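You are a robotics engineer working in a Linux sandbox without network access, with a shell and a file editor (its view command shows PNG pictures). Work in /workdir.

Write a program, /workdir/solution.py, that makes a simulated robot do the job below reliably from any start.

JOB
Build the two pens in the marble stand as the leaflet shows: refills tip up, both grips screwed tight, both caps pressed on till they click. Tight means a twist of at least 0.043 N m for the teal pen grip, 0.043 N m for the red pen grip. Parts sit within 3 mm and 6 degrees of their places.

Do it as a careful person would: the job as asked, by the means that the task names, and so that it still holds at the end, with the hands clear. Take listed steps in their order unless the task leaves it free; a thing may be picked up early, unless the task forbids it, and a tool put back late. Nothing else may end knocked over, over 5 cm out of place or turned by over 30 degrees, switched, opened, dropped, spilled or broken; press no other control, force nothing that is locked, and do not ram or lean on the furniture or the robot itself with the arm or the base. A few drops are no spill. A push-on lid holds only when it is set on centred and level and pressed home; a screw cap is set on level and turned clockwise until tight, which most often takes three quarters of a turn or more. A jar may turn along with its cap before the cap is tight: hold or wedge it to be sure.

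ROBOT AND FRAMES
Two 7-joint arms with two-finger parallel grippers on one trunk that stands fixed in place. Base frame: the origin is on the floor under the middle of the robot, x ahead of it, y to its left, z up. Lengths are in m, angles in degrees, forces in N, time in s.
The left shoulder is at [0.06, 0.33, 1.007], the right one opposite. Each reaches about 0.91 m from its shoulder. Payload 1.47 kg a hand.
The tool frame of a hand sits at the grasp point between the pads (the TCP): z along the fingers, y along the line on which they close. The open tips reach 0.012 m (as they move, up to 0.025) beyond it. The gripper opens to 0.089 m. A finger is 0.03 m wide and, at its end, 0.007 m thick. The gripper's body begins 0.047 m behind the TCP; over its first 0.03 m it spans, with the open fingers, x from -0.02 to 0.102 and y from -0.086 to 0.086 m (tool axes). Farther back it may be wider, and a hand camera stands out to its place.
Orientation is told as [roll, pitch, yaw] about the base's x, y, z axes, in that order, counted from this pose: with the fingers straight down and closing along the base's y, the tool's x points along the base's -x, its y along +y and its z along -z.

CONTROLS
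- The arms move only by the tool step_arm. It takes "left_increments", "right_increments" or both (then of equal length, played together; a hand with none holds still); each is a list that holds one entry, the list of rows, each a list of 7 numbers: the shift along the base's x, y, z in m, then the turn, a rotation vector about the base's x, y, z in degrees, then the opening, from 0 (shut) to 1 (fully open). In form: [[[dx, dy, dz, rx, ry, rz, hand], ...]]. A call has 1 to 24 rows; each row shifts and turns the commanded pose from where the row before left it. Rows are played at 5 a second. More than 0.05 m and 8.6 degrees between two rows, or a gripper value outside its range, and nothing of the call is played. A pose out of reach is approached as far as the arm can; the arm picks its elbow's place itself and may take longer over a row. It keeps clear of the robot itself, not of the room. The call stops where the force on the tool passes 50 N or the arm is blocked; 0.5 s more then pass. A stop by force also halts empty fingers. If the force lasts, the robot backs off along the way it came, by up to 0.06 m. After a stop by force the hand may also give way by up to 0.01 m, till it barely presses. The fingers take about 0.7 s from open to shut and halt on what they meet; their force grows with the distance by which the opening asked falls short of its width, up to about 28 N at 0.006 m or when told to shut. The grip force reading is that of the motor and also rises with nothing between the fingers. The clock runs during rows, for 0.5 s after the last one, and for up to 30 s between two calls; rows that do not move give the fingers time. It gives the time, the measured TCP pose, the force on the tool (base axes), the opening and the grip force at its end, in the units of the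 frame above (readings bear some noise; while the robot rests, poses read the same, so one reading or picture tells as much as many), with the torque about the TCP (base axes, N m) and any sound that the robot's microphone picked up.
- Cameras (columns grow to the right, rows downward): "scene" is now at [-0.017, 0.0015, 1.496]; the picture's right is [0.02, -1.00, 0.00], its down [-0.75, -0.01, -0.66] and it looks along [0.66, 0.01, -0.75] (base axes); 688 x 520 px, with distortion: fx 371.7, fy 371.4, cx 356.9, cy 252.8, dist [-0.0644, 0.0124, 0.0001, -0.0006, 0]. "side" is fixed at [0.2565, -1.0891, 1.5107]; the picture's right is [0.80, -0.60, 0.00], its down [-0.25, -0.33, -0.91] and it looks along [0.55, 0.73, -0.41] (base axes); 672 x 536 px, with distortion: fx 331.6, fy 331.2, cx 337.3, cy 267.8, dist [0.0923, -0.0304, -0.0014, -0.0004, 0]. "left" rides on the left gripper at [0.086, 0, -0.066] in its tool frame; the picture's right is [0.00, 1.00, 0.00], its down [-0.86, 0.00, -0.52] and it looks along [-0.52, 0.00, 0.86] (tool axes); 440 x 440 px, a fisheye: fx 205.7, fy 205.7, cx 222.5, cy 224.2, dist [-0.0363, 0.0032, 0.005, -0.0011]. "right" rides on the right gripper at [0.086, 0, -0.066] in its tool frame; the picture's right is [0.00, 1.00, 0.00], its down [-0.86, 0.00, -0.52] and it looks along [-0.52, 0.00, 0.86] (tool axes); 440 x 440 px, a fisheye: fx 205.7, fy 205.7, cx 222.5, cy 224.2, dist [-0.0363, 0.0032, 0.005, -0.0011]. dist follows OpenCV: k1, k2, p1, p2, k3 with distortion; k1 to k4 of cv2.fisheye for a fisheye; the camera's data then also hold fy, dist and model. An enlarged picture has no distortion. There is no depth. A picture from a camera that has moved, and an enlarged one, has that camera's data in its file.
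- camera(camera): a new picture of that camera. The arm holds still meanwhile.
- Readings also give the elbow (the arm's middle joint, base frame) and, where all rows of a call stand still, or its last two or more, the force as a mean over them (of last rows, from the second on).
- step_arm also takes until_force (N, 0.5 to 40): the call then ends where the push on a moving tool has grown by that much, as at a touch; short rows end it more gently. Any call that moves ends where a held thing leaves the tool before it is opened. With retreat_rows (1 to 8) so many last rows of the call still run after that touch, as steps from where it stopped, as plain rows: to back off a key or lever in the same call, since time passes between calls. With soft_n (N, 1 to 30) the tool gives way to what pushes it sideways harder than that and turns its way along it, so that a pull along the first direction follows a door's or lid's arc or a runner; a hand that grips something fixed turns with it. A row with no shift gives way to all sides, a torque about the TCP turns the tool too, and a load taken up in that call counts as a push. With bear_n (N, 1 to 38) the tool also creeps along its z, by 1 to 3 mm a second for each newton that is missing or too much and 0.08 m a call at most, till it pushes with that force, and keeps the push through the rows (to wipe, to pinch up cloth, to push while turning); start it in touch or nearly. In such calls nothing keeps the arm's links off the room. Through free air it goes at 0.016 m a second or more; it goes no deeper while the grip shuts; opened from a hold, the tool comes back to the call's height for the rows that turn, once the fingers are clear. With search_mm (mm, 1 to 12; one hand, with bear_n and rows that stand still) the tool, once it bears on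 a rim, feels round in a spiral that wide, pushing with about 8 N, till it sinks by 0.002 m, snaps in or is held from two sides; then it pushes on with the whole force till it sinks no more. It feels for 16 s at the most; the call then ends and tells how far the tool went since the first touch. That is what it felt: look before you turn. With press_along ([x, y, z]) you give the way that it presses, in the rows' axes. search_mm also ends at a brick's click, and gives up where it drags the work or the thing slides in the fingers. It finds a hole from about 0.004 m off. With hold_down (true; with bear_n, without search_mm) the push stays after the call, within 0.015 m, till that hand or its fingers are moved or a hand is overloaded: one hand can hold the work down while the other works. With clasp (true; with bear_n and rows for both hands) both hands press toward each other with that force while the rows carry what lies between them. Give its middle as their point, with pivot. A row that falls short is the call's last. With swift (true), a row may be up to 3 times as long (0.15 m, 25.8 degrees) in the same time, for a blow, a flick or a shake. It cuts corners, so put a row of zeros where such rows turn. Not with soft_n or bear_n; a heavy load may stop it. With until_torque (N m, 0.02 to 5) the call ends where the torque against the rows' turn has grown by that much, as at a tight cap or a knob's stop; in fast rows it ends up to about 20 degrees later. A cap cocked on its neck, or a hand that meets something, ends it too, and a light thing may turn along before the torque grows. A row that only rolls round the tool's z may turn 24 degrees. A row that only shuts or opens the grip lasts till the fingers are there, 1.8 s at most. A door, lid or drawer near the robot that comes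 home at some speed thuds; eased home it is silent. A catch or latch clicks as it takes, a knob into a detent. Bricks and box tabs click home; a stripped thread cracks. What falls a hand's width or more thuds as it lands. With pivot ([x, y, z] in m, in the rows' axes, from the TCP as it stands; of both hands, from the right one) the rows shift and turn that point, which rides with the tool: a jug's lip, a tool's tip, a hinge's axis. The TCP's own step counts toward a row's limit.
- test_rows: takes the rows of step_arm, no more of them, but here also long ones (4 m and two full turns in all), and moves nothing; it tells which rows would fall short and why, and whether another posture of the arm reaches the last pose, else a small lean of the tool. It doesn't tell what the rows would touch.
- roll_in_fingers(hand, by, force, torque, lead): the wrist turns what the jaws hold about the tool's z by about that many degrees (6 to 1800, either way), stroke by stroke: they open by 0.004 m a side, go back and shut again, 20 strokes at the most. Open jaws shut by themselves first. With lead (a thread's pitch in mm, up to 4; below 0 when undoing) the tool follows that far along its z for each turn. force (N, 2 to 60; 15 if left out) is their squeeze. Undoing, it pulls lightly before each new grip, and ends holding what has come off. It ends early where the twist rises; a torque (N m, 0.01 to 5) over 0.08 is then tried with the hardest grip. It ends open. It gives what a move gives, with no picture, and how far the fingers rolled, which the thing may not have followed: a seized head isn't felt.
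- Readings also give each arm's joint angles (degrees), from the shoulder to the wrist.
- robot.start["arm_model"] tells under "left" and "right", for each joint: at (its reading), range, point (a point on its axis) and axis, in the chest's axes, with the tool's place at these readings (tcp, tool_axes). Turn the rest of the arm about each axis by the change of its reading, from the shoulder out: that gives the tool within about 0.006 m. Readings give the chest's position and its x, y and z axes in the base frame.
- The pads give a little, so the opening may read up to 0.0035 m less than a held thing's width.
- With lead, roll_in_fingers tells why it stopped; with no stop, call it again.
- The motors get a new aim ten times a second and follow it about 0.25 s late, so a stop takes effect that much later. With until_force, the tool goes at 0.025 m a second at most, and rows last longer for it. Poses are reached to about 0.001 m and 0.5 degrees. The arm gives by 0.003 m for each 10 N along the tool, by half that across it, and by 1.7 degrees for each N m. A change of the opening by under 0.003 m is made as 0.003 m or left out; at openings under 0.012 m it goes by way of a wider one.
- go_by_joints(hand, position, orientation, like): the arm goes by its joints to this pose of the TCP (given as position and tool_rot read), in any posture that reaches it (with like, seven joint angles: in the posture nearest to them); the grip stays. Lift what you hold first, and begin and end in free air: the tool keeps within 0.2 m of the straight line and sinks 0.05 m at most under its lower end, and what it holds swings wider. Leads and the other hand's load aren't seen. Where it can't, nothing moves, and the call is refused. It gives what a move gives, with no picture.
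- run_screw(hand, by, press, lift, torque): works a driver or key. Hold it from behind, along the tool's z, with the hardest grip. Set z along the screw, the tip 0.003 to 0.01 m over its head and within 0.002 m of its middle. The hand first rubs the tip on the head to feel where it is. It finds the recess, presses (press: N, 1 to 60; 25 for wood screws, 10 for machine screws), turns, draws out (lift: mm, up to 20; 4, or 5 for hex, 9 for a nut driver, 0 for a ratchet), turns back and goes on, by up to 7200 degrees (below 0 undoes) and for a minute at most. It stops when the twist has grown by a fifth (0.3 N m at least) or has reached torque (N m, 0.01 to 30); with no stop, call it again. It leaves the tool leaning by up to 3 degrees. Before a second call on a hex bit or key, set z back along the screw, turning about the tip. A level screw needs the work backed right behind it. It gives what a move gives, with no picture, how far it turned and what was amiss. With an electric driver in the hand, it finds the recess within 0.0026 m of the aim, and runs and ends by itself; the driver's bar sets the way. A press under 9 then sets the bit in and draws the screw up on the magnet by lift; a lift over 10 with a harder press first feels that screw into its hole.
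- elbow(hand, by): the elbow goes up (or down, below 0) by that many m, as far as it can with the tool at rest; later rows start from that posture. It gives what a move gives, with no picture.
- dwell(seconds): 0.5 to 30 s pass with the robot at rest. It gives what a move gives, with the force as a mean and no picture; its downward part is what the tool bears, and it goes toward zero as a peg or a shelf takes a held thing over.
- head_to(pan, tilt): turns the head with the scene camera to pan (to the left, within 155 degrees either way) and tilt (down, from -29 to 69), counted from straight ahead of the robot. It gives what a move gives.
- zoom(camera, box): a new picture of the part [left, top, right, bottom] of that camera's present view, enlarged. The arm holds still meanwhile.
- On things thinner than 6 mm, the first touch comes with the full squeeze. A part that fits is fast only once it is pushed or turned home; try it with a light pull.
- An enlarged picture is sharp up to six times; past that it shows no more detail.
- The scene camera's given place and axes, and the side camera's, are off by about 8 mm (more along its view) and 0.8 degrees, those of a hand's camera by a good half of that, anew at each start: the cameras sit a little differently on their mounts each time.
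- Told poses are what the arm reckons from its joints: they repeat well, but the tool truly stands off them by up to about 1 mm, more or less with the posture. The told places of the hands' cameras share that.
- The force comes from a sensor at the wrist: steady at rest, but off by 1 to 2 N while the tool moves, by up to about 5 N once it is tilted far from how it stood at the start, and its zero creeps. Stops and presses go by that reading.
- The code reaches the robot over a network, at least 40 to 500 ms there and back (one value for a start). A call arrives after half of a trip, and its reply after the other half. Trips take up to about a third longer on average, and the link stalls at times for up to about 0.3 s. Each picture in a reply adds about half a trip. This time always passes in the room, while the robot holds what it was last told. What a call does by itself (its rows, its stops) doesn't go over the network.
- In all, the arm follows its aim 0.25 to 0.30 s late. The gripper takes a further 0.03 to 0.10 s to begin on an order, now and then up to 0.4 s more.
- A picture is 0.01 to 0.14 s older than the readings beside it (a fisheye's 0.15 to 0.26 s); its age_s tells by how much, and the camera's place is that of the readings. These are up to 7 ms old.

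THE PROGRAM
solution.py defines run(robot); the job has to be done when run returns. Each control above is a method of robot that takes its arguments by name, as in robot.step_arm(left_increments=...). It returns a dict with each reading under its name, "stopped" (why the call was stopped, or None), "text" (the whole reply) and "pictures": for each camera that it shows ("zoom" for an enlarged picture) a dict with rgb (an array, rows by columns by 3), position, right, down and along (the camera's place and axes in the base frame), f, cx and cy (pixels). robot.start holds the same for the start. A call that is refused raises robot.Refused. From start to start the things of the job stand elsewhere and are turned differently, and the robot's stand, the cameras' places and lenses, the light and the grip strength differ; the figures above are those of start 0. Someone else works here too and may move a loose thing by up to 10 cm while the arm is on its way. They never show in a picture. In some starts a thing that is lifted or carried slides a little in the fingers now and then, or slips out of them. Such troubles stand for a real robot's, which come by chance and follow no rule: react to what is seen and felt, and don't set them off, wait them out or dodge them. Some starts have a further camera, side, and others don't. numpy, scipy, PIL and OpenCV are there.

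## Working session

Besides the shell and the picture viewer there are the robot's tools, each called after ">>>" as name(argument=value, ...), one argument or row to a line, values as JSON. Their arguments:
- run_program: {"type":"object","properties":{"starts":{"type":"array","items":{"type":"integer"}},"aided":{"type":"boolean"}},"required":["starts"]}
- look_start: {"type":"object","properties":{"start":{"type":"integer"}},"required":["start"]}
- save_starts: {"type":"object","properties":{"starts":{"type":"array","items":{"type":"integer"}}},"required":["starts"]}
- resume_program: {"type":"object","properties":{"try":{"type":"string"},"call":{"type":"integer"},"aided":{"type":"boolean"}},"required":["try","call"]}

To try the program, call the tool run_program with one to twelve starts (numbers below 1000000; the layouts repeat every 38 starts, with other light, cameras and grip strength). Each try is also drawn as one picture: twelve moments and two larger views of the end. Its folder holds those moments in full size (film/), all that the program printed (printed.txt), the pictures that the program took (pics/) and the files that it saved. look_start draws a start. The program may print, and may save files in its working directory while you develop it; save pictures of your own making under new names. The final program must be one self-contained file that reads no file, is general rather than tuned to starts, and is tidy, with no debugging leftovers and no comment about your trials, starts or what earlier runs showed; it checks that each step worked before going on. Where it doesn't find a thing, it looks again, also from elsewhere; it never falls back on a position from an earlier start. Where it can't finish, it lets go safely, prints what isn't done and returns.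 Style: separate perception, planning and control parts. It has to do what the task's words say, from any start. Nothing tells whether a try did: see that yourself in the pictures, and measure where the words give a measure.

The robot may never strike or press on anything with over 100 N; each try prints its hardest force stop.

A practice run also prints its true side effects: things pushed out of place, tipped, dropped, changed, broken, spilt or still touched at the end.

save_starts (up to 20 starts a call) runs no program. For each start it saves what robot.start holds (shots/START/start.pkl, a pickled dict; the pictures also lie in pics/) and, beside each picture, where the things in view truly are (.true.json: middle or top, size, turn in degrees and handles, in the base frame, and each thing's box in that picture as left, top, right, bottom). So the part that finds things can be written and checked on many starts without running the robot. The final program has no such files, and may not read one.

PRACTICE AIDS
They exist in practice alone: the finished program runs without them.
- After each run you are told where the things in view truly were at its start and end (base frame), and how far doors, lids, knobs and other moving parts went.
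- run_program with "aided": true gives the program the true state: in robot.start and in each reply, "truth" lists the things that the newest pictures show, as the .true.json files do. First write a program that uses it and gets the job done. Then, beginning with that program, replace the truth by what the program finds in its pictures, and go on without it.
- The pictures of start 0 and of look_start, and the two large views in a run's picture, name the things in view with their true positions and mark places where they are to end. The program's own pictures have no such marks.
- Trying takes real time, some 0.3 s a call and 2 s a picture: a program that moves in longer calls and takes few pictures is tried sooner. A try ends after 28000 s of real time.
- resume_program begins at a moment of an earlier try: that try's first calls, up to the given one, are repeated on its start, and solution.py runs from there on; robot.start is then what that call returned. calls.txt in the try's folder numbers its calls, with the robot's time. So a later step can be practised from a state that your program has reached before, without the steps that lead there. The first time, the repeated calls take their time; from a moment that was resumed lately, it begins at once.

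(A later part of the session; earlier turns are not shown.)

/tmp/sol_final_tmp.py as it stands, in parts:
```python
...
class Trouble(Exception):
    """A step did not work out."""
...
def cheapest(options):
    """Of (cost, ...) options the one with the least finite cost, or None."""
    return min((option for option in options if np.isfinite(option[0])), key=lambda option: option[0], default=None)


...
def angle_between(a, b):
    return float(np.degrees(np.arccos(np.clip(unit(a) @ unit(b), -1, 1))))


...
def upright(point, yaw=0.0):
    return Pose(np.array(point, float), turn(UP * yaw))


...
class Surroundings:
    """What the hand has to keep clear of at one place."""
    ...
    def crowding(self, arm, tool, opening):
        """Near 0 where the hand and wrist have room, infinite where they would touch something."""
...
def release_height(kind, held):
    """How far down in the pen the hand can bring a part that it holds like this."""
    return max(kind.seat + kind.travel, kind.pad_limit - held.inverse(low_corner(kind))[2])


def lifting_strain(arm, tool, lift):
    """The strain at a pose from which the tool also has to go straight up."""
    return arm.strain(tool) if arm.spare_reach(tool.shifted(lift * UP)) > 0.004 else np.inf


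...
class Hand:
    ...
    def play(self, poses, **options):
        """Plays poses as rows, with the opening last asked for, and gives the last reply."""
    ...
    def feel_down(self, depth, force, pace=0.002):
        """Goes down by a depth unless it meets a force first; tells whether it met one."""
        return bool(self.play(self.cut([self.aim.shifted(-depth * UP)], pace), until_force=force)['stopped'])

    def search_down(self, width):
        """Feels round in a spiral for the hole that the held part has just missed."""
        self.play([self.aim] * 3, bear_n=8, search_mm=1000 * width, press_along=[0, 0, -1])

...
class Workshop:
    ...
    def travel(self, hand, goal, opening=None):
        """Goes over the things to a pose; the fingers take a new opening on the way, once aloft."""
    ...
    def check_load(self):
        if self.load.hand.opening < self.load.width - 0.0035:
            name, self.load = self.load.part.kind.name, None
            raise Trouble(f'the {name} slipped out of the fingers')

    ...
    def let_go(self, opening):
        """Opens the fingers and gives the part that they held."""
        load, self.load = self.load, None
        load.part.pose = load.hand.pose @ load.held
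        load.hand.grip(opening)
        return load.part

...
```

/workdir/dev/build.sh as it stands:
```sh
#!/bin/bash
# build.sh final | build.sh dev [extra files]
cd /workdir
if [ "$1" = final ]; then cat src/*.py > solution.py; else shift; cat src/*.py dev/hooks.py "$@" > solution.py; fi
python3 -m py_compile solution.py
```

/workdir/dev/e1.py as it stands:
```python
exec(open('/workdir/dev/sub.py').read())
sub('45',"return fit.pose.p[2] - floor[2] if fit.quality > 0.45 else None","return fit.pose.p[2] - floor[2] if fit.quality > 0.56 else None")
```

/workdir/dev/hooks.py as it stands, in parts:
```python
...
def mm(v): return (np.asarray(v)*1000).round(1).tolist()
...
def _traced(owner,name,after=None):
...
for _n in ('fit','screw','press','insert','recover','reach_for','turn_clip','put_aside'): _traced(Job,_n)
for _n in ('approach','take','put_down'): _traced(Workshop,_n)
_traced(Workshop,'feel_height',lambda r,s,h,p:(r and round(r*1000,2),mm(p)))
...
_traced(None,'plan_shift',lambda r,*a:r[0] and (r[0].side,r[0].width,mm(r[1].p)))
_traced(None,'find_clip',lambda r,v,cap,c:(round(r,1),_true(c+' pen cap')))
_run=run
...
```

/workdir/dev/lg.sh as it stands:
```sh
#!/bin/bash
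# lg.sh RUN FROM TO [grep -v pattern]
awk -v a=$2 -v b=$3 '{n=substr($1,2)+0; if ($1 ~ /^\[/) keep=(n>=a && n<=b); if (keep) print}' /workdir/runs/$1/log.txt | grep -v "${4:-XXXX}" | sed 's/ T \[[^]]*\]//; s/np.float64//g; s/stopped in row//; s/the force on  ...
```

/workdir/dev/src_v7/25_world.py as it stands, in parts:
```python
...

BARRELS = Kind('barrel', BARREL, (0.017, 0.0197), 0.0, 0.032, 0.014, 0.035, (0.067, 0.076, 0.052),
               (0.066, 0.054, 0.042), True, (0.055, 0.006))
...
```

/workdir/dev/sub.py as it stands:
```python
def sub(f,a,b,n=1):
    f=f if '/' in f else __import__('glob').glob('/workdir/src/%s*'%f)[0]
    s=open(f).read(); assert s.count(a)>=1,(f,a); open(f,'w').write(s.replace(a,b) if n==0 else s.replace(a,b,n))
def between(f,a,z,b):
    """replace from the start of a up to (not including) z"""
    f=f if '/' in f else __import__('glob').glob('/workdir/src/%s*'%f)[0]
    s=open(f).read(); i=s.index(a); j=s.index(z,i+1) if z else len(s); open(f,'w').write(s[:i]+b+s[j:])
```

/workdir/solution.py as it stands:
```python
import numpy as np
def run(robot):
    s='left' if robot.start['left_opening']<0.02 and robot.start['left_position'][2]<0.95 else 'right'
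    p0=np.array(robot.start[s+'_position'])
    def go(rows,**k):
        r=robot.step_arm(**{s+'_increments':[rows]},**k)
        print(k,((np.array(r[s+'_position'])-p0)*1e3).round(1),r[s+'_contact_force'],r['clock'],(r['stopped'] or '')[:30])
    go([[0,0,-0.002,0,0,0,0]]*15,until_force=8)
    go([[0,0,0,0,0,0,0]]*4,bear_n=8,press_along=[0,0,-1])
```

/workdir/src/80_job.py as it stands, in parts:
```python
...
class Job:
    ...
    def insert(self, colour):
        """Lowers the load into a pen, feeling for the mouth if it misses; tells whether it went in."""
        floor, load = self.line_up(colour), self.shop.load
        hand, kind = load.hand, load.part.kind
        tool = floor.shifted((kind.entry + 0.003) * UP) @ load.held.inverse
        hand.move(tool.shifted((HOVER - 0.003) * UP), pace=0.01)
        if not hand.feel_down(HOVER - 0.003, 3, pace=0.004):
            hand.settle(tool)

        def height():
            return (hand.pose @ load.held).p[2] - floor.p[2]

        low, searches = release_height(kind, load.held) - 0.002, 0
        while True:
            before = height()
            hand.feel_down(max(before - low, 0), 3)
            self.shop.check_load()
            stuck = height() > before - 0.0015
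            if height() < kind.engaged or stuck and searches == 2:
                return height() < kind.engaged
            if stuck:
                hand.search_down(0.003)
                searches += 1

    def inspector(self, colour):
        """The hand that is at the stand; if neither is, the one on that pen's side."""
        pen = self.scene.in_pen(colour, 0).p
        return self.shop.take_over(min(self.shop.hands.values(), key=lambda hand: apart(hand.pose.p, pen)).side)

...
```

>>> resume_program(
  try="035_start304",
  call=110,
)

```text
start 304: the program ran to its end; ended at 241 s after 2 calls; force stops 0; side effects: pen red barrel is still touched; picture: runs/038_start304/film.png
truly, at the start (base frame, m): teal pen barrel middle [0.647, 0.185, 0.794], turned -74.0 degrees; brass ring middle [0.533, -0.129, 0.744], turned 146.0 degrees; pen refill middle [0.579, 0.22, 0.809], turned -74.0 degrees; red pen barrel middle [0.632, 0.235, 0.794], turned -74.0 degrees; brass ring middle [0.572, -0.035, 0.744], turned -120.0 degrees; pen refill middle [0.594, 0.17, 0.809], turned -74.0 degrees; teal pen grip middle [0.527, 0.205, 0.78], turned -74.0 degrees; teal pen cap middle [0.568, 0.054, 0.748], turned -172.0 degrees; red pen grip middle [0.541, 0.155, 0.78], turned -74.0 degrees; red pen cap middle [0.548, -0.079, 0.748], turned -82.0 degrees; peg board middle [0.62, -0.2, 0.752], turned -90.0 degrees; marble pen stand middle [0.67, -0.015, 0.76], turned -90.0 degrees; barrel rack middle [0.587, 0.195, 0.754], turned -74.0 degrees
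truly, at the end (base frame, m): teal pen barrel middle [0.67, 0.03, 0.796], turned -90.0 degrees; brass ring middle [0.533, -0.129, 0.744], turned 146.0 degrees; pen refill middle [0.579, 0.22, 0.809], turned -74.0 degrees; red pen barrel middle [0.67, -0.06, 0.796], turned -150.0 degrees; brass ring middle [0.572, -0.035, 0.744], turned -120.0 degrees; pen refill middle [0.594, 0.17, 0.809], turned -74.0 degrees; teal pen grip middle [0.527, 0.205, 0.78], turned -74.0 degrees; teal pen cap middle [0.568, 0.054, 0.748], turned -172.0 degrees; red pen grip middle [0.541, 0.155, 0.78], turned -74.0 degrees; red pen cap middle [0.548, -0.079, 0.748], turned -82.0 degrees; marble pen stand middle [0.67, -0.015, 0.76], turned -90.0 degrees; peg board middle [0.62, -0.2, 0.752], turned -90.0 degrees; leaflet middle [0.876, -0.01, 0.873], turned -102.0 degrees; barrel rack middle [0.587, 0.195, 0.754], turned -74.0 degrees; letter w block middle [0.779, 0.334, 0.752], turned 86.0 degrees; letter m block middle [0.852, 0.334, 0.752], turned 87.0 degrees
{'until_force': 8} [  0.3  -0.4 -28.5] [0.3, 0.8, 1.9] 238.8 
{'bear_n': 8, 'press_along': [0, 0, -1]} [  0.6  -0.7 -28.6] [-1.1, 1.9, 8.3] 240.6
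```

```bash
cd /workdir; cat > /tmp/e.py <<'E'
exec(open('dev/sub.py').read())
between('80',"        low, searches = release_height","    def inspector",'''        def sinks(force):
            before = height()
            hand.feel_down(max(before - release_height(kind, load.held) + 0.002, 0), force)
            self.shop.check_load()
            return height() < max(before - 0.0015, kind.engaged)

        searches = 0
        while True:
            stuck = not (sinks(3) or sinks(8))
            if height() < kind.engaged or stuck and searches == 2:
                return height() < kind.engaged
            if stuck:
                hand.search_down(0.003)
                searches += 1

''')
sub('25',"0.0, 0.032, 0.014, 0.035","0.0, 0.032, 0.020, 0.035")
E
cat dev/sub.py; python /tmp/e.py; sed -n '/def insert/,/def inspector/p' src/80_job.py; cat /tmp/new.txt
```

```text
def sub(f,a,b,n=1):
    f=f if '/' in f else __import__('glob').glob('/workdir/src/%s*'%f)[0]
    s=open(f).read(); assert s.count(a)>=1,(f,a); open(f,'w').write(s.replace(a,b) if n==0 else s.replace(a,b,n))
def between(f,a,z,b):
    """replace from the start of a up to (not including) z"""
    f=f if '/' in f else __import__('glob').glob('/workdir/src/%s*'%f)[0]
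    s=open(f).read(); i=s.index(a); j=s.index(z,i+1) if z else len(s); open(f,'w').write(s[:i]+b+s[j:])
    def insert(self, colour):
        """Lowers the load into a pen, feeling for the mouth if it misses; tells whether it went in."""
        floor, load = self.line_up(colour), self.shop.load
        hand, kind = load.hand, load.part.kind
        tool = floor.shifted((kind.entry + 0.003) * UP) @ load.held.inverse
        hand.move(tool.shifted((HOVER - 0.003) * UP), pace=0.01)
        if not hand.feel_down(HOVER - 0.003, 3, pace=0.004):
            hand.settle(tool)

        def height():
            return (hand.pose @ load.held).p[2] - floor.p[2]

        def sinks(force):
            before = height()
            hand.feel_down(max(before - release_height(kind, load.held) + 0.002, 0), force)
            self.shop.check_load()
            return height() < max(before - 0.0015, kind.engaged)

        searches = 0
        while True:
            stuck = not (sinks(3) or sinks(8))
            if height() < kind.engaged or stuck and searches == 2:
                return height() < kind.engaged
            if stuck:
                hand.search_down(0.003)
                searches += 1

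    def inspector(self, colour):
365 found; mean err 1.10 time 20
035305 170 brass ring 0 MISSED [0.53, 0.035, 0.768]
035305 170 FALSE ring [0.504, 0.05, 0.744]
035313 147 teal pen cap 90 8.3 -5.3 13
035313 147 red pen cap 90 3.2 0.7 0
035320 170 brass ring 11 1.2 -2.2 11
035335 59 red pen cap 75 0.7 3.1 1
034267 468 teal pen cap 90 MISSED [0.77, -0.038, 0.75]
034267 468 red pen cap 70 4.2 5.1 20
034276 395 teal pen cap 180 MISSED [0.72, 0.0, 0.764]
034279 390 teal pen cap 40 MISSED [0.686, 0.077, 0.887]
034283 532 red pen cap 0 MISSED [0.684, -0.17, 0.804]
034283 532 FALSE cap [0.712, -0.163, 0.764]
034295 473 FALSE cap [0.817, 0.07, 0.772]
034297 533 red pen cap 89 MISSED [0.76, -0.137, 0.788]
034297 533 FALSE cap [0.783, -0.136, 0.755]
028192 97 brass ring 0 3.8 -0.0 0
028192 272 brass ring 0 MISSED [0.542, -0.106, 0.823]
028192 272 FALSE ring [0.575, -0.065, 0.744]
028192 338 pen refill 110 5.4 11.1 7
028193 270 pen refill 90 MISSED [0.631, -0.028, 0.743]
028197 204 brass ring 0 MISSED [0.56, 0.004, 0.824]
028197 204 FALSE ring [0.601, 0.013, 0.744]
028208 408 teal pen grip 90 11.7 -28.3 0
028212 92 red pen cap 90 3.3 0.7 0
028212 271 pen refill 1 MISSED [0.643, 0.149, 0.843]
028214 273 pen refill 2 MISSED [0.633, -0.006, 0.843]
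028216 203 red pen cap 90 3.6 0.3 0
028216 264 pen refill 90 MISSED [0.696, 0.064, 0.743]
```

```bash
cd /workdir; cat dev/t_id.py; cat dev/show.py; W=200 dev/lg.sh 035_start313 140 160 ' fit[0-9]' | head -40
```

```text
# t_id.py RUN call : replay find_loose of the survey after that call with the saved close-ups, report identify's options
exec(open('/workdir/dev/devlib.py').read())
run,after,count=sys.argv[1],int(sys.argv[2]),int(sys.argv[3]); kindname=sys.argv[4]
V,F,S=survey_calls(run)
for n,stand in [s for s in S if s[0]>after][:count]:
    sc,arms=load_state(run,n+60); sc.loose=[p for p in sc.loose if p.kind.name!=kindname]
    nxt=min([m for m,_ in S if m>n]+[n+40]); tags=[t for t in V.tags if n<t<nxt-3]
    tr=[t for t in V[n].truth+V[n-2].truth if kindname in t['name'] and t['centre'][2]<.83]
    def close_up(place,reach):
        best=[]
        for side in SIDES:
            c=[(np.linalg.norm(V[t].project(place)-220)+abs(V[t].pixel_size(place)*220-reach*1.4)*2000,t) for t in tags if V[t].side==side]
            best.append(min(c))
        return sorted([V[t] for _,t in best],key=lambda v:apart(v.tool.p,place))
    _id=identify
    def identify(scene,views,colour,cands,explained):
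        place=cands[0][1].at(cands[0][0].shape.length/2)
        if min([apart(place,t['centre']) for t in tr]+[1])>.04: return None
        for kind,g in cands:
            fit=fit_loose(views,kind,colour,g,scene.solids())
            if fit.quality>.5: print('   ',[v.tag for v in views],kind.name,'q%.2f'%fit.quality,'tint %.2f'%tint_of(views,kind.shape,fit.pose,colour,scene.solids()),(fit.pose.at(kind.shape.length/2)*1e3).round(),fit.pose.axis.round(2),[round(fit_shape([v],kind.shape,fit.pose,shifts(.0015),scene.solids()).quality,2) for v in views])
        p=_id(scene,views,colour,cands,explained); print('  ->',p and ((p.middle*1e3).round(1),p.pose.axis.round(2))); return p
    print(n,'truth',{(tuple(t['centre']),t['yaw'],t['tilt']) for t in tr})
    for o in overheads(V,n,stand): find_loose(sc,o,close_up)
    identify=_id
exec(open('/workdir/dev/devlib.py').read())
V,F=load_run(sys.argv[1]); ims=[]
for t in sys.argv[2:]:
    v=V[int(t)]; im=(255*(v.rgb/255)**.8).astype('u1').copy(); cv2.putText(im,t,(5,15),0,0.5,(255,255,0)); ims.append(im)
sheet(ims,min(len(ims),3))
[140 260]    . l 2  [702.6,-59.0,898.1] F [1.4,0.0,0.8] op 0.0118 q [18,47,20,69,-18,45,6] 
[141 264]    . l 13  [650.3,105.2,1039.8] F [1.0,0.0,0.9] op 0.0118 q [5,17,19,90,-7,56,4] 
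[142 267]    . r 11  [650.2,-334.7,1120.2] F [-0.4,-0.3,0.2] op 0.0311 q [-5,8,5,88,0,66,0] 
[143 268]    . r 5  [649.8,-335.1,1040.1] F [-0.2,-0.2,0.1] op 0.0311 q [-5,8,5,101,0,53,0] 
[157 268] << survey 
      None refill [634.0,134.2,809.2] ax [0. 0. 1.]
      None refill [633.3,82.2,809.2] ax [0. 0. 1.]
      teal grip [579.0,135.0,780.2] ax [0. 0. 1.]
      red grip [578.3,83.0,780.2] ax [0. 0. 1.]
      teal cap [590.3,-297.5,752.5] ax [-0.98 -0.12 -0.16]
      red cap [564.1,-215.7,748.7] ax [-0.02 -1.    0.  ]
      None ring [711.5,-289.5,744.2] ax [0. 0. 1.]
      None ring [688.7,-58.8,784.2] ax [0. 0. 1.]
[157 268] >> fit ring teal
[158 290]    . r 16  [359.9,-460.3,1120.0] F [0.1,0.0,0.1] op 0.0311 q [-16,-39,-5,129,-3,78,3] 
[159 292]    . l 7  [533.3,-34.8,1040.6] F [1.0,0.0,0.7] op 0.0118 q [13,9,26,102,-6,51,4] 
[160 294]    . l 6  [533.9,-35.4,930.4] F [1.2,0.0,0.6] op 0.0118 q [14,15,24,112,-11,34,8] 
```

```bash
cd /workdir; timeout 500 python dev/t_id.py 035_start313 140 1 cap 2>&1 | cut -c1-170; grep -n "refind" runs/035_start313/log.txt | grep "teal pen cap" | cut -c1-200
```

```text
147 truth {((0.596, -0.288, 0.76), 87.0, 90), ((0.564, -0.215, 0.748), -2.0, 90)}
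    [150, 153] cap q0.53 tint 0.35 [ 591. -295.  755.] [-0.95 -0.19 -0.23] [0.22, 0.61]
  -> (array([ 591. , -294.7,  754.7]), array([-0.95, -0.19, -0.23]))
    [152, 153] cap q0.83 tint 0.65 [ 564. -216.  748.] [-0.02 -1.    0.01] [0.71, 0.87]
    [152, 153] cap q0.72 tint 0.00 [ 564. -214.  748.] [ 0.02  1.   -0.01] [0.65, 0.76]
  -> (array([ 563. , -218. ,  748.7]), array([-0.01, -1.  ,  0.  ]))
1020:[541 1011] << refind ([596.7, -289.2, 760.8], [('teal pen cap', [596.0, -288.0, 760.0], 87.0, 90)])
1024:[543 1014] << refind ([596.3, -288.8, 760.8], [('teal pen cap', [596.0, -288.0, 760.0], 87.0, 90)])
1115:[582 1079] << refind (None, [('teal pen cap', [589.0, -305.0, 761.0], -113.0, 90)])
1192:[607 1126] << refind ([589.2, -304.3, 760.6], [('teal pen cap', [589.0, -305.0, 761.0], -113.0, 90)])
1196:[609 1129] << refind ([589.2, -303.9, 760.7], [('teal pen cap', [589.0, -305.0, 761.0], -113.0, 90)])
```

```bash
cd /workdir; grep -n "'stand'" runs/035_start313/log.txt | cut -c1-250 | head -5; python dev/show.py 035_start313 149 150 151 152 153 154 >/dev/null; ls pics/m.png
```

```text
159:      [('stand', [720.0, -115.4, 740.2], -0.0), ('leaflet', [801.9, -134.1, 740.2], 0.3), ('rack', [633.6, 108.7, 740.2], -1.0), ('board', [622.2, -294.4, 740.2], -10.7)]
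334:      [('stand', [720.0, -115.4, 740.2], -0.0), ('leaflet', [801.0, -134.5, 740.2], 0.4), ('rack', [633.6, 108.2, 740.2], -0.8)]
472:      [('stand', [720.0, -115.4, 740.2], -0.0), ('leaflet', [803.2, -132.9, 740.2], 0.3), ('rack', [633.2, 108.5, 740.2], -0.9), ('board', [622.5, -294.2, 740.2], -10.8)]
653:      [('stand', [720.0, -115.4, 740.2], -0.0), ('leaflet', [801.8, -134.0, 740.2], 0.3), ('rack', [633.6, 108.5, 740.2], -0.9), ('board', [622.4, -294.6, 740.2], -10.7)]
758:      [('stand', [720.0, -115.4, 740.2], -0.0), ('leaflet', [800.9, -134.7, 740.2], 0.4), ('rack', [629.0, 108.3, 740.2], -0.7), ('board', [622.5, -294.7, 740.2], -10.6)]
pics/m.png
```

View /workdir/pics/m.png

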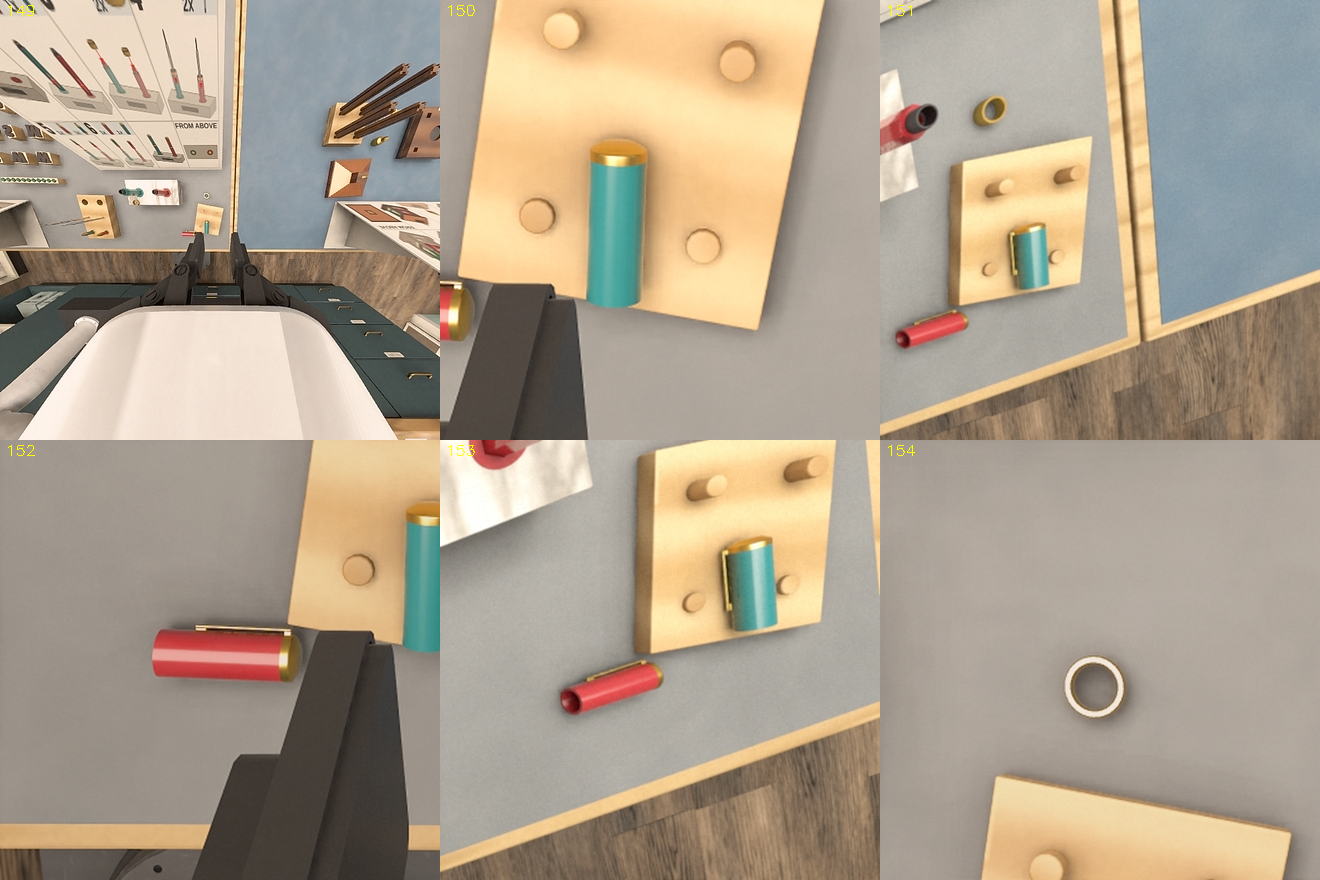

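```bash
cd /workdir; cat dev/resume.sh dev/stop.py dev/inject.py; dev/resume.sh 035_start304; grep "!!!" runs/035_start304/log.txt | cut -c1-150 | head
```

```text
#!/bin/bash
# resume.sh RUN [CALL] [extra]: lists saved states, or builds a dev solution that resumes at CALL
cd /workdir
python3 - "$@" <<'PY'
import pickle,sys,numpy as np
S=pickle.load(open('/workdir/runs/%s/dev.pkl'%sys.argv[1],'rb'))['states']
if len(sys.argv)<3: print({k:len(v['done']) for k,v in S.items()})
else: open('/workdir/dev/_resume.py','w').write('from numpy import array\nRESUME='+repr(S[int(sys.argv[2])])+'\n')
PY
[ -n "$2" ] && dev/build.sh dev dev/_resume.py $3

if RESUME: RESUME['skip_survey']=False
_init5=Job.__init__
def _init6(self,robot):
    _init5(self,robot)
    self.steps=[s for s in self.steps if s in self.done]+self.steps_left()[:1]
Job.__init__=_init6

# ---- practice only: let a part fall on the way, to exercise the recovery ----
INJECT=dict(kinds=('ring','cap','cap'),stop=None)
_travel=Workshop.travel
def _travel2(self,hand,goal,opening=None):
    load=self.load
    if load and 'rng' not in DEV:
        DEV['rng']=np.random.default_rng(int(abs(hand.correction.p).sum()*1e9)%100000); DEV['todo']=set()
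        for k in INJECT['kinds']: DEV['todo'].add((k,1-min(n for q,n in DEV['todo'] if q==k) if any(q==k for q,n in DEV['todo']) else int(DEV['rng'].integers(2))))
    if load and load.hand is hand and DEV.get('lining'):
        key=(load.part.kind.name,sum(self.scene.has(load.part.kind,c) for c in COLOURS))
        if key in DEV['todo']:
            DEV['todo'].remove(key)
            up,across,down=route(self.scene,hand.arm,hand.aim,goal,hand.asked,self.outline(hand))
            way=hand.cut(up[1:]+across[1:]+down[1:],0.012); k=int(DEV['rng'].integers(2,len(way)-1))
            j=max(k-20,0)
            if j: hand.play(way[:j])
            line=[hand.aim]+way[j:k+3]
            rows=[[*map(float,b.p-a.p),*map(float,turn_vector(b.R@a.R.T)),0.0 if i<k-j else (load.width+0.008)/FULL_OPENING] for i,(a,b) in enumerate(zip(line[:-1],line[1:]))]
            hand.link.call('step_arm',**{hand.side+'_increments':[rows]}); hand.aim=line[-1]; hand.asked=load.width+0.008; hand.play([hand.aim]*3); hand.grip(0)
            log('INJECTED',key[0],mm((way[k]@load.held).p),k,len(way))
            raise Trouble('injected drop')
    return _travel(self,hand,goal,opening)
Workshop.travel=_travel2
_line_up=Job.line_up
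def _line_up2(self,colour):
    DEV['lining']=True
    try: return _line_up(self,colour)
    finally: DEV['lining']=False
Job.line_up=_line_up2
_init3=Job.__init__
def _init4(self,robot):
    _init3(self,robot)
    if INJECT['stop']: self.steps=self.steps[:[str(s) for s in self.steps].index(INJECT['stop'])]
Job.__init__=_init4
{50: 0, 89: 1, 115: 2, 136: 3, 179: 3, 202: 3, 225: 3, 248: 3, 273: 3, 296: 3, 321: 3}
[154 331] !!! Trouble with getting the red pen's ring put in place: injected drop.
[179 378] !!! Trouble with getting the red pen's ring put in place: no hand can get at the part.
[202 423] !!! Trouble with getting the red pen's ring put in place: no hand can get at the part.
[225 468] !!! Trouble with getting the red pen's ring put in place: no hand can get at the part.
[248 517] !!! Trouble with getting the red pen's ring put in place: no hand can get at the part.
[273 567] !!! Trouble with getting the red pen's ring put in place: no hand can get at the part.
[296 612] !!! Trouble with getting the red pen's ring put in place: no hand can get at the part.
[320 662] !!! Trouble with getting the red pen's ring put in place: no hand can get at the part.
[321 671] !!! Not done: the red pen's ring put in place.
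[321 671] !!! Not done: the teal pen's refill put in place.
```

```bash
cd /workdir; python - <<'E'
exec(open('dev/sub.py').read())
sub('dev/hooks.py',"for _n in ('approach','take','put_down')","for _n in ('approach','take','put_down','drag')")
sub('dev/hooks.py',"_traced(None,'find_clip'","_traced(None,'plan_drag',lambda r,*a:r and (r[0],mm(r[1].p),round(angle_between(r[1].axis,-UP)),mm(r[2])))\n_traced(None,'find_clip'")
E
dev/resume.sh 035_start304 179 dev/stop.py; ls -la solution.py
```

```text
-rw-r--r-- 1 agent agent 132645 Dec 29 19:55 solution.py
```

>>> resume_program(
  try="035_start304",
  call=179,
  aided=true,
)

```text
start 304: the program ran to its end; ended at 477 s after 41 calls; force stops 0; side effects: none; picture: runs/039_start304/film.png
truly, at the start (base frame, m): teal pen barrel middle [0.647, 0.185, 0.794], turned -74.0 degrees; brass ring middle [0.533, -0.129, 0.744], turned 146.0 degrees; pen refill middle [0.579, 0.22, 0.809], turned -74.0 degrees; red pen barrel middle [0.632, 0.235, 0.794], turned -74.0 degrees; brass ring middle [0.572, -0.035, 0.744], turned -120.0 degrees; pen refill middle [0.594, 0.17, 0.809], turned -74.0 degrees; teal pen grip middle [0.527, 0.205, 0.78], turned -74.0 degrees; teal pen cap middle [0.568, 0.054, 0.748], turned -172.0 degrees; red pen grip middle [0.541, 0.155, 0.78], turned -74.0 degrees; red pen cap middle [0.548, -0.079, 0.748], turned -82.0 degrees; peg board middle [0.62, -0.2, 0.752], turned -90.0 degrees; marble pen stand middle [0.67, -0.015, 0.76], turned -90.0 degrees; barrel rack middle [0.587, 0.195, 0.754], turned -74.0 degrees
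truly, at the end (base frame, m): teal pen barrel middle [0.67, 0.03, 0.796], turned -90.0 degrees; brass ring middle [0.67, 0.03, 0.84], turned 166.0 degrees; pen refill middle [0.579, 0.22, 0.809], turned -74.0 degrees; red pen barrel middle [0.67, -0.06, 0.796], turned -150.0 degrees; brass ring middle [0.67, -0.06, 0.84], turned 45.0 degrees; pen refill middle [0.594, 0.17, 0.809], turned -74.0 degrees; teal pen grip middle [0.527, 0.205, 0.78], turned -74.0 degrees; teal pen cap middle [0.568, 0.054, 0.748], turned -172.0 degrees; red pen grip middle [0.541, 0.155, 0.78], turned -74.0 degrees; red pen cap middle [0.548, -0.079, 0.748], turned -82.0 degrees; leaflet middle [0.546, 0.68, 0.873], turned 90.0 degrees
clock 476.6 calls 220
```

```bash
cd /workdir; W=170 dev/lg.sh 039_start304 179 222 ' fit[0-9]' | sed 's/ q \[[^]]*\]//' | head -70
```

```text
[179 0] >> recover  
[180 381]    . r 9  [520.0,-174.3,1059.6] F [0.0,0.2,-0.4] op 0.012 
[181 385]    . l 12  [520.3,145.3,1119.6] F [0.7,0.3,0.2] op 0.0307 
[182 386]    . l 4  [519.8,145.6,1059.8] F [0.4,0.4,0.5] op 0.0307 
[194 386] << survey 
      None refill [580.7,220.4,809.2] ax [0. 0. 1.]
      None refill [594.9,170.4,809.2] ax [0. 0. 1.]
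      teal grip [527.8,205.4,780.2] ax [0. 0. 1.]
      red grip [542.0,155.4,780.2] ax [0. 0. 1.]
      teal cap [569.6,54.2,748.7] ax [-0.14  0.99 -0.  ]
      red cap [548.7,-77.6,748.7] ax [-0.99 -0.14  0.  ]
      None ring [572.5,-104.8,744.2] ax [0. 0. 1.]
[194 386] >> fit ring red
[194 386] << plan_pick ('left','tilt',14,'held',[-8.6,0.0,28.4],'gap',0.007,'az',-60)
[194 386] >> approach left
[195 424]    . r 15  [360.1,-458.5,1120.0] F [0.4,0.5,-0.5] op 0.012 
[196 427]    . l 9  [572.7,-105.8,1059.3] F [0.2,0.6,-0.2] op 0.0336 
[197 429]    . l 7  [573.0,-106.1,928.4] F [0.0,0.7,0.0] op 0.0336 
[198 429] << refind ([572.3,-104.7,744.1],[])
[199 432]    . l 7  [572.3,-105.8,786.8] F [0.5,0.7,-0.3] op 0.0336 
[200 432] << refind ([572.1,-104.5,744.0],[])
[200 432] << still_possible True
[200 432] >> take left
[201 434]    . l 2  [572.6,-105.8,787.3] F [0.5,1.0,0.1] op 0.0336 
[202 436]    . l 4 {'until_force': 3} [572.4,-105.8,773.5] F [0.5,1.0,0.0] op 0.0336 
[203 437]    . l 2  [572.2,-105.6,773.1] F [0.4,0.8,-0.1] op 0.0336 
[204 438]    . l 2  [573.0,-106.4,774.0] F [0.5,0.7,-0.3] op 0.0336 
[205 442]    . l 9 {'until_force': 3} [572.8,-106.2,767.9] F [0.0,0.8,0.6] op 0.0336 {'stopped': ' 9 (left hand): FORCE
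[206 443]    . l 2  [572.8,-106.3,769.9] F [0.4,0.9,0.0] op 0.0336 
[207 444]    . l 2  [572.7,-106.3,769.7] F [0.3,0.9,-0.2] op 0.0187 
[208 447]    . l 7  [573.4,-106.0,794.6] F [0.3,0.8,-0.3] op 0.0187 
[208 447] >> insert red
[209 453]    . l 24  [652.3,-48.9,896.8] F [0.4,0.3,0.3] op 0.0187 
[210 454]    . l 1  [652.1,-49.1,896.8] F [0.2,0.3,0.4] op 0.0187 
[211 455]    . l 3  [652.3,-49.4,888.4] F [0.5,0.3,0.1] op 0.0187 
[212 455] << find_in_hand ([650.4,-48.2,862.6],'guess',[650.7,-48.5,862.7],[('brass ring',[651.0,-49.0,863.0],46.0,180)])
[213 458]    . l 4  [671.0,-60.9,888.2] F [0.3,0.4,-0.1] op 0.0187 
[214 461]    . l 3 {'until_force': 3} [671.4,-60.8,877.6] F [0.2,0.4,0.0] op 0.0187 
[215 463]    . l 7 {'until_force': 3} [671.2,-61.4,865.5] F [0.5,0.5,2.2] op 0.0187 
[216 465]    . l 2  [671.7,-60.4,863.7] F [0.3,0.4,-0.4] op 0.0307 
[217 469]    . l 12  [485.0,-22.8,930.2] F [0.7,0.5,0.0] op 0.0307 
[218 469] << find_on_pen ((-0.47),[('brass ring',[670.0,-60.0,840.0],45.0,180)])
[219 475]    . l 24  [360.0,460.6,1120.8] F [-0.1,-0.8,-0.2] op 0.0307 
[220 477]    . l 1  [359.9,460.2,1120.7] F [0.1,-0.4,0.1] op 0.0307 
```

```bash
cd /workdir; grep -n "None ring" runs/035_start304/log.txt | head; for r in 337 341 310 327; do dev/resume.sh 035_start$r; grep "!!!" runs/035_start$r/log.txt | cut -c1-120 | head -3; done
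```

```text
154:      None ring [572.3, -35.3, 744.2] ax [0. 0. 1.]
155:      None ring [532.5, -128.4, 744.2] ax [0. 0. 1.]
361:      None ring [616.1, -71.1, 744.2] ax [0. 0. 1.]
447:      None ring [615.5, -71.5, 744.2] ax [0. 0. 1.]
533:      None ring [615.5, -71.2, 744.2] ax [0. 0. 1.]
621:      None ring [616.4, -71.2, 744.2] ax [0. 0. 1.]
708:      None ring [615.6, -71.4, 744.2] ax [0. 0. 1.]
795:      None ring [615.8, -71.1, 744.2] ax [0. 0. 1.]
884:      None ring [616.1, -71.1, 744.2] ax [0. 0. 1.]
{50: 0, 94: 1, 114: 2, 178: 3, 205: 3, 229: 3, 254: 3, 278: 3, 302: 3, 326: 3, 352: 3}
[130 246] !!! Trouble with getting the teal pen's ring put in place: injected drop.
[178 333] !!! Trouble with getting the red pen's ring put in place: no hand can get at the part.
[205 375] !!! Trouble with getting the red pen's ring put in place: no hand can get at the part.
{50: 0, 91: 1, 115: 2, 142: 3, 192: 3, 239: 3, 272: 3, 307: 3, 338: 3, 369: 3, 401: 3}
[160 304] !!! Trouble with getting the red pen's ring put in place: injected drop.
[192 362] !!! Trouble with getting the red pen's ring put in place: no hand can get at the part.
[239 436] !!! Trouble with getting the red pen's ring put in place: no hand can get at the part.
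{51: 0, 94: 1, 118: 2, 181: 3, 230: 3, 298: 3, 403: 3, 435: 3, 503: 3, 615: 3, 649: 3}
[133 241] !!! Trouble with getting the teal pen's ring put in place: the right hand did not arrive: stopped in row 9 (ri
[196 343] !!! Trouble with getting the red pen's ring put in place: injected drop.
[230 395] !!! Trouble with getting the red pen's ring put in place: no hand can get at the part.
{53: 0, 95: 1, 119: 2, 145: 3, 282: 4, 307: 5, 333: 6, 355: 7, 428: 8, 453: 9, 519: 10, 589: 11, 616: 12, 633: 13, 683: 13, 704: 13, 724: 13, 745: 13, 767: 13, 788: 13, 812: 13}
[160 269] !!! Trouble with getting the red pen's ring put in place: injected drop.
[231 366] !!! Trouble with getting the red pen's ring put in place: the hand cannot bring it to the pen.
[537 977] !!! Trouble with getting the teal pen's cap put in place: injected drop.
```

```bash
cd /workdir; cat > dev/inject2.py <<'E'

# ---- practice only: leave the part at awkward places round the stand, one after another ----
PLACES=[(-0.052,0.0),(-0.054,-0.05),(0.0,0.097),(0.055,0.0),(0.0,-0.099),(-0.052,0.06)]
_line_up=Job.line_up
def _line_up2(self,colour):
    shop,scene,load=self.shop,self.scene,self.shop.load
    while PLACES:
        x,y=PLACES.pop(0); hand=load.hand; opts=[]
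        around=Surroundings(scene,scene.stand.p,scene.table,[])
        for z in np.arange(0.002,0.14,0.004):
            for yaw in range(0,360,15):
                tool=scene.stand@upright([x,y,z],yaw)@load.held.inverse
                c=lifting_strain(hand.arm,tool,0.03)
                if np.isfinite(c): opts.append((c+around.crowding(hand.arm,tool,load.width+0.006),tool))
            if cheapest(opts): break
        if not cheapest(opts): log('cannot inject',x,y); continue
        shop.travel(hand,cheapest(opts)[1]); log('INJECTED',x,y,z); shop.let_go(load.width+0.006); hand.play([hand.aim]*4)
        raise Trouble('injected at %s %s from %.3f'%(x,y,z))
    return _line_up(self,colour)
Job.line_up=_line_up2
ATTEMPTS=22
_pa=Job.put_aside
Job.put_aside=lambda self,c: None if c else _pa(self,c)
E
cat dev/stop.py dev/inject2.py > /tmp/x.py; dev/resume.sh 035_start304 115 /tmp/x.py; cat /tmp/old.txt
```

```text
362 found; mean err 1.11 time 9
035305 59 red pen cap 70 1.1 1.6 9
035305 170 brass ring 0 MISSED [0.53, 0.035, 0.768]
035305 170 red pen cap 70 5.5 1.2 0
035305 170 FALSE ring [0.504, 0.05, 0.744]
035305 498 red pen cap 70 1.3 2.2 10
035305 611 red pen cap 90 8.9 -2.0 18
035313 296 pen refill 82 3.6 -8.8 8
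035313 563 teal pen cap 90 2.9 -2.4 7
035320 170 brass ring 11 1.4 -2.2 11
035335 139 brass ring 90 MISSED [0.726, -0.16, 0.749]
034263 425 teal pen cap 90 4.6 0.7 0
034266 394 teal pen cap 180 MISSED [0.567, 0.029, 0.764]
034267 59 red pen cap 70 0.5 3.4 12
034267 468 teal pen cap 90 MISSED [0.77, -0.038, 0.75]
034267 468 red pen cap 70 4.4 5.4 18
034276 395 teal pen cap 180 MISSED [0.72, 0.0, 0.764]
034279 390 teal pen cap 40 MISSED [0.686, 0.077, 0.887]
034297 533 red pen cap 89 MISSED [0.76, -0.137, 0.788]
034297 533 FALSE cap [0.784, -0.136, 0.757]
028192 97 brass ring 0 MISSED [0.463, -0.203, 0.744]
028192 272 brass ring 0 MISSED [0.542, -0.106, 0.823]
028192 272 FALSE ring [0.574, -0.064, 0.744]
028192 338 pen refill 110 7.8 16.0 12
028193 270 pen refill 90 MISSED [0.631, -0.028, 0.743]
028197 204 brass ring 0 MISSED [0.56, 0.004, 0.824]
028197 204 FALSE ring [0.601, 0.013, 0.744]
028197 265 pen refill 76 1.7 -3.9 4
028212 271 pen refill 1 MISSED [0.643, 0.149, 0.843]
028214 273 pen refill 2 MISSED [0.633, -0.006, 0.843]
028214 273 red pen cap 90 1.2 4.2 8
028216 94 brass ring 0 MISSED [0.706, -0.261, 0.744]
028216 203 red pen cap 90 3.6 0.3 0
028216 264 pen refill 90 MISSED [0.696, 0.064, 0.743]
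028218 206 teal pen cap 90 2.0 5.1 8
028218 343 teal pen cap 90 2.0 4.2 8
```

>>> resume_program(
  try="035_start304",
  call=115,
  aided=true,
)

```text
start 304: the program ran to its end; ended at 1924 s after 643 calls; force stops 0; side effects: none; picture: runs/040_start304/film.png
truly, at the start (base frame, m): teal pen barrel middle [0.647, 0.185, 0.794], turned -74.0 degrees; brass ring middle [0.533, -0.129, 0.744], turned 146.0 degrees; pen refill middle [0.579, 0.22, 0.809], turned -74.0 degrees; red pen barrel middle [0.632, 0.235, 0.794], turned -74.0 degrees; brass ring middle [0.572, -0.035, 0.744], turned -120.0 degrees; pen refill middle [0.594, 0.17, 0.809], turned -74.0 degrees; teal pen grip middle [0.527, 0.205, 0.78], turned -74.0 degrees; teal pen cap middle [0.568, 0.054, 0.748], turned -172.0 degrees; red pen grip middle [0.541, 0.155, 0.78], turned -74.0 degrees; red pen cap middle [0.548, -0.079, 0.748], turned -82.0 degrees; peg board middle [0.62, -0.2, 0.752], turned -90.0 degrees; marble pen stand middle [0.67, -0.015, 0.76], turned -90.0 degrees; barrel rack middle [0.587, 0.195, 0.754], turned -74.0 degrees
truly, at the end (base frame, m): teal pen barrel middle [0.67, 0.03, 0.796], turned -90.0 degrees; brass ring middle [0.616, -0.007, 0.744], turned 31.0 degrees; pen refill middle [0.579, 0.22, 0.809], turned -74.0 degrees; red pen barrel middle [0.67, -0.06, 0.796], turned -150.0 degrees; brass ring middle [0.67, 0.03, 0.84], turned 18.0 degrees; pen refill middle [0.594, 0.17, 0.809], turned -74.0 degrees; teal pen grip middle [0.527, 0.205, 0.78], turned -74.0 degrees; teal pen cap middle [0.568, 0.054, 0.748], turned -172.0 degrees; red pen grip middle [0.541, 0.155, 0.78], turned -74.0 degrees; red pen cap middle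 [0.548, -0.079, 0.748], turned -82.0 degrees; leaflet middle [0.546, 0.68, 0.873], turned 90.0 degrees
[151] Trouble with getting the teal pen's ring put in place: injected at -0.052 0.0 from 0.034.
[198] Trouble with getting the teal pen's ring put in place: injected at -0.054 -0.05 from 0.034.
[235] Trouble with getting the teal pen's ring put in place: the part had to be drawn into the open first.
[268] Trouble with getting the teal pen's ring put in place: the part had to be drawn into the open first.
[304] Trouble with getting the teal pen's ring put in place: the part had to be drawn into the open first.
[339] Trouble with getting the teal pen's ring put in place: the part had to be drawn into the open first.
[371] Trouble with getting the teal pen's ring put in place: the part had to be drawn into the open first.
[403] Trouble with getting the teal pen's ring put in place: the part had to be drawn into the open first.
[439] Trouble with getting the teal pen's ring put in place: the part had to be drawn into the open first.
[470] Trouble with getting the teal pen's ring put in place: the part had to be drawn into the open first.
[505] Trouble with getting the teal pen's ring put in place: the part had to be drawn into the open first.
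[537] Trouble with getting the teal pen's ring put in place: the part had to be drawn into the open first.
[579] Trouble with getting the teal pen's ring put in place: the part had to be drawn into the open first.
[613] Trouble with getting the teal pen's ring put in place: the part had to be drawn into the open first.
[661] Trouble with getting the teal pen's ring put in place: the right hand did not arrive: it fell short.
[681] Trouble with getting the teal pen's ring put in place: the right hand did not arrive: it fell short.
[704] Trouble with getting the teal pen's ring put in place: the right hand did not arrive: it fell short.
[725] Trouble with getting the teal pen's ring put in place: the right hand did not arrive: it fell short.
clock 1924.1 calls 758
```

```bash
cd /workdir; grep -E "None ring|plan_drag|INJ|cannot inj|!!!" runs/040_start304/log.txt | grep -v "None ring \[5[37]" | cut -c1-150 | head -70; W=170 dev/lg.sh 040_start304 226 236 ' fit[0-9]' | sed 's/ q \[[^]]*\]//' | tail -12
```

```text
[149 332] INJECTED -0.052 0.0 0.034
[151 335] !!! Trouble with getting the teal pen's ring put in place: injected at -0.052 0.0 from 0.034.
      None ring [620.8, -12.2, 744.2] ax [0. 0. 1.]
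[196 451] INJECTED -0.054 -0.05 0.034
[198 454] !!! Trouble with getting the teal pen's ring put in place: injected at -0.054 -0.05 from 0.034.
      None ring [620.6, -11.8, 744.2] ax [0. 0. 1.]
      None ring [620.2, -54.5, 744.2] ax [0. 0. 1.]
[229 523] << plan_drag ('right', [602.5, -1.2, 771.5], 67, [-45.0, 0.0, 0.0])
[235 556] !!! Trouble with getting the teal pen's ring put in place: the part had to be drawn into the open first.
      None ring [620.5, -54.4, 744.2] ax [0. 0. 1.]
      None ring [621.0, -11.9, 744.2] ax [0. 0. 1.]
[264 621] << plan_drag ('left', [603.7, -64.2, 771.5], 67, [-42.3, 15.4, 0.0])
[268 643] !!! Trouble with getting the teal pen's ring put in place: the part had to be drawn into the open first.
      None ring [621.1, -11.9, 744.2] ax [0. 0. 1.]
      None ring [618.8, -53.4, 744.2] ax [0. 0. 1.]
[297 708] << plan_drag ('right', [602.9, -1.2, 771.5], 67, [-45.0, 0.0, 0.0])
[304 740] !!! Trouble with getting the teal pen's ring put in place: the part had to be drawn into the open first.
      None ring [618.5, -53.9, 744.2] ax [0. 0. 1.]
      None ring [618.7, -9.9, 744.2] ax [0. 0. 1.]
[334 809] << plan_drag ('right', [601.7, -60.5, 772.8], 62, [-42.3, 15.4, 0.0])
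[339 841] !!! Trouble with getting the teal pen's ring put in place: the part had to be drawn into the open first.
      None ring [616.1, -53.6, 744.2] ax [0. 0. 1.]
      None ring [618.8, -10.1, 744.2] ax [0. 0. 1.]
[367 904] << plan_drag ('left', [599.0, -43.5, 772.8], 62, [-42.3, 15.4, 0.0])
[371 925] !!! Trouble with getting the teal pen's ring put in place: the part had to be drawn into the open first.
      None ring [618.9, -11.0, 744.2] ax [0. 0. 1.]
      None ring [616.6, -55.0, 744.2] ax [0. 0. 1.]
[399 992] << plan_drag ('left', [602.5, -1.5, 772.8], 62, [-45.0, 0.0, 0.0])
[403 1015] !!! Trouble with getting the teal pen's ring put in place: the part had to be drawn into the open first.
      None ring [616.1, -55.0, 744.2] ax [0. 0. 1.]
      None ring [620.2, -7.1, 744.2] ax [0. 0. 1.]
[434 1079] << plan_drag ('left', [600.0, -43.2, 772.8], 62, [-34.5, 28.9, 0.0])
[439 1104] !!! Trouble with getting the teal pen's ring put in place: the part had to be drawn into the open first.
      None ring [614.8, -52.5, 744.2] ax [0. 0. 1.]
      None ring [620.5, -7.5, 744.2] ax [0. 0. 1.]
[466 1164] << plan_drag ('left', [597.7, -42.4, 772.8], 62, [-42.3, 15.4, 0.0])
[470 1183] !!! Trouble with getting the teal pen's ring put in place: the part had to be drawn into the open first.
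      None ring [620.5, -7.8, 744.2] ax [0. 0. 1.]
      None ring [612.9, -51.6, 744.2] ax [0. 0. 1.]
[498 1245] << plan_drag ('right', [602.3, 2.8, 771.5], 67, [-45.0, 0.0, 0.0])
[505 1277] !!! Trouble with getting the teal pen's ring put in place: the part had to be drawn into the open first.
      None ring [612.1, -51.7, 744.2] ax [0. 0. 1.]
      None ring [618.6, -6.1, 744.2] ax [0. 0. 1.]
[532 1339] << plan_drag ('left', [595.1, -41.6, 772.8], 62, [-42.3, 15.4, 0.0])
[537 1365] !!! Trouble with getting the teal pen's ring put in place: the part had to be drawn into the open first.
      None ring [618.5, -6.7, 744.2] ax [0. 0. 1.]
      None ring [610.1, -50.1, 744.2] ax [0. 0. 1.]
[572 1450] << plan_drag ('right', [600.5, -13.9, 772.8], 62, [-45.0, 0.0, 0.0])
[579 1477] !!! Trouble with getting the teal pen's ring put in place: the part had to be drawn into the open first.
      None ring [610.9, -49.7, 744.2] ax [0. 0. 1.]
      None ring [617.0, -6.8, 744.2] ax [0. 0. 1.]
[609 1543] << plan_drag ('left', [593.8, -39.6, 772.8], 62, [-42.3, 15.4, 0.0])
[613 1565] !!! Trouble with getting the teal pen's ring put in place: the part had to be drawn into the open first.
      None ring [608.8, -50.1, 744.2] ax [0. 0. 1.]
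      None ring [616.9, -6.4, 744.2] ax [0. 0. 1.]
[661 1679] !!! Trouble with getting the teal pen's ring put in place: the right hand did not arrive: it fell short.
      None ring [616.8, -6.5, 744.2] ax [0. 0. 1.]
[681 1731] !!! Trouble with getting the teal pen's ring put in place: the right hand did not arrive: it fell short.
      None ring [616.9, -6.8, 744.2] ax [0. 0. 1.]
[704 1787] !!! Trouble with getting the teal pen's ring put in place: the right hand did not arrive: it fell short.
      None ring [616.6, -6.3, 744.2] ax [0. 0. 1.]
[725 1840] !!! Trouble with getting the teal pen's ring put in place: the right hand did not arrive: it fell short.
      None ring [617.0, -6.2, 744.2] ax [0. 0. 1.]
[229 523] << plan_shift None
[229 523] << plan_drag ('right',[602.5,-1.2,771.5],67,[-45.0,0.0,0.0])
[229 523] >> drag right  
[230 540]    . l 21  [357.9,460.0,1119.9] F [0.3,-0.6,0.0] op 0.0247 
[231 541]    . l 2  [360.6,459.3,1119.8] F [0.0,-0.2,-0.1] op 0.0247 
[232 546]    . r 16  [602.8,0.2,1119.7] F [0.8,0.2,-0.5] op 0.0 
[233 549]    . r 14  [602.5,0.1,786.0] F [0.7,0.4,-0.6] op 0.0 
[234 552]    . r 12 {'until_force': 3} [602.6,0.3,771.3] F [0.7,0.6,0.6] op 0.0 {'stopped': ' 10 (right hand): FORCE
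[235 556]    . r 13  [557.7,-0.2,771.0] F [0.7,0.3,-0.1] op 0.0 
[235 556] !!! Trouble with getting the teal pen's ring put in place: the part had to be drawn into the open first.
[235 556] >> recover  
[236 557]    . r 2  [557.8,0.0,770.9] F [0.9,0.4,-0.3] op 0.012 
```

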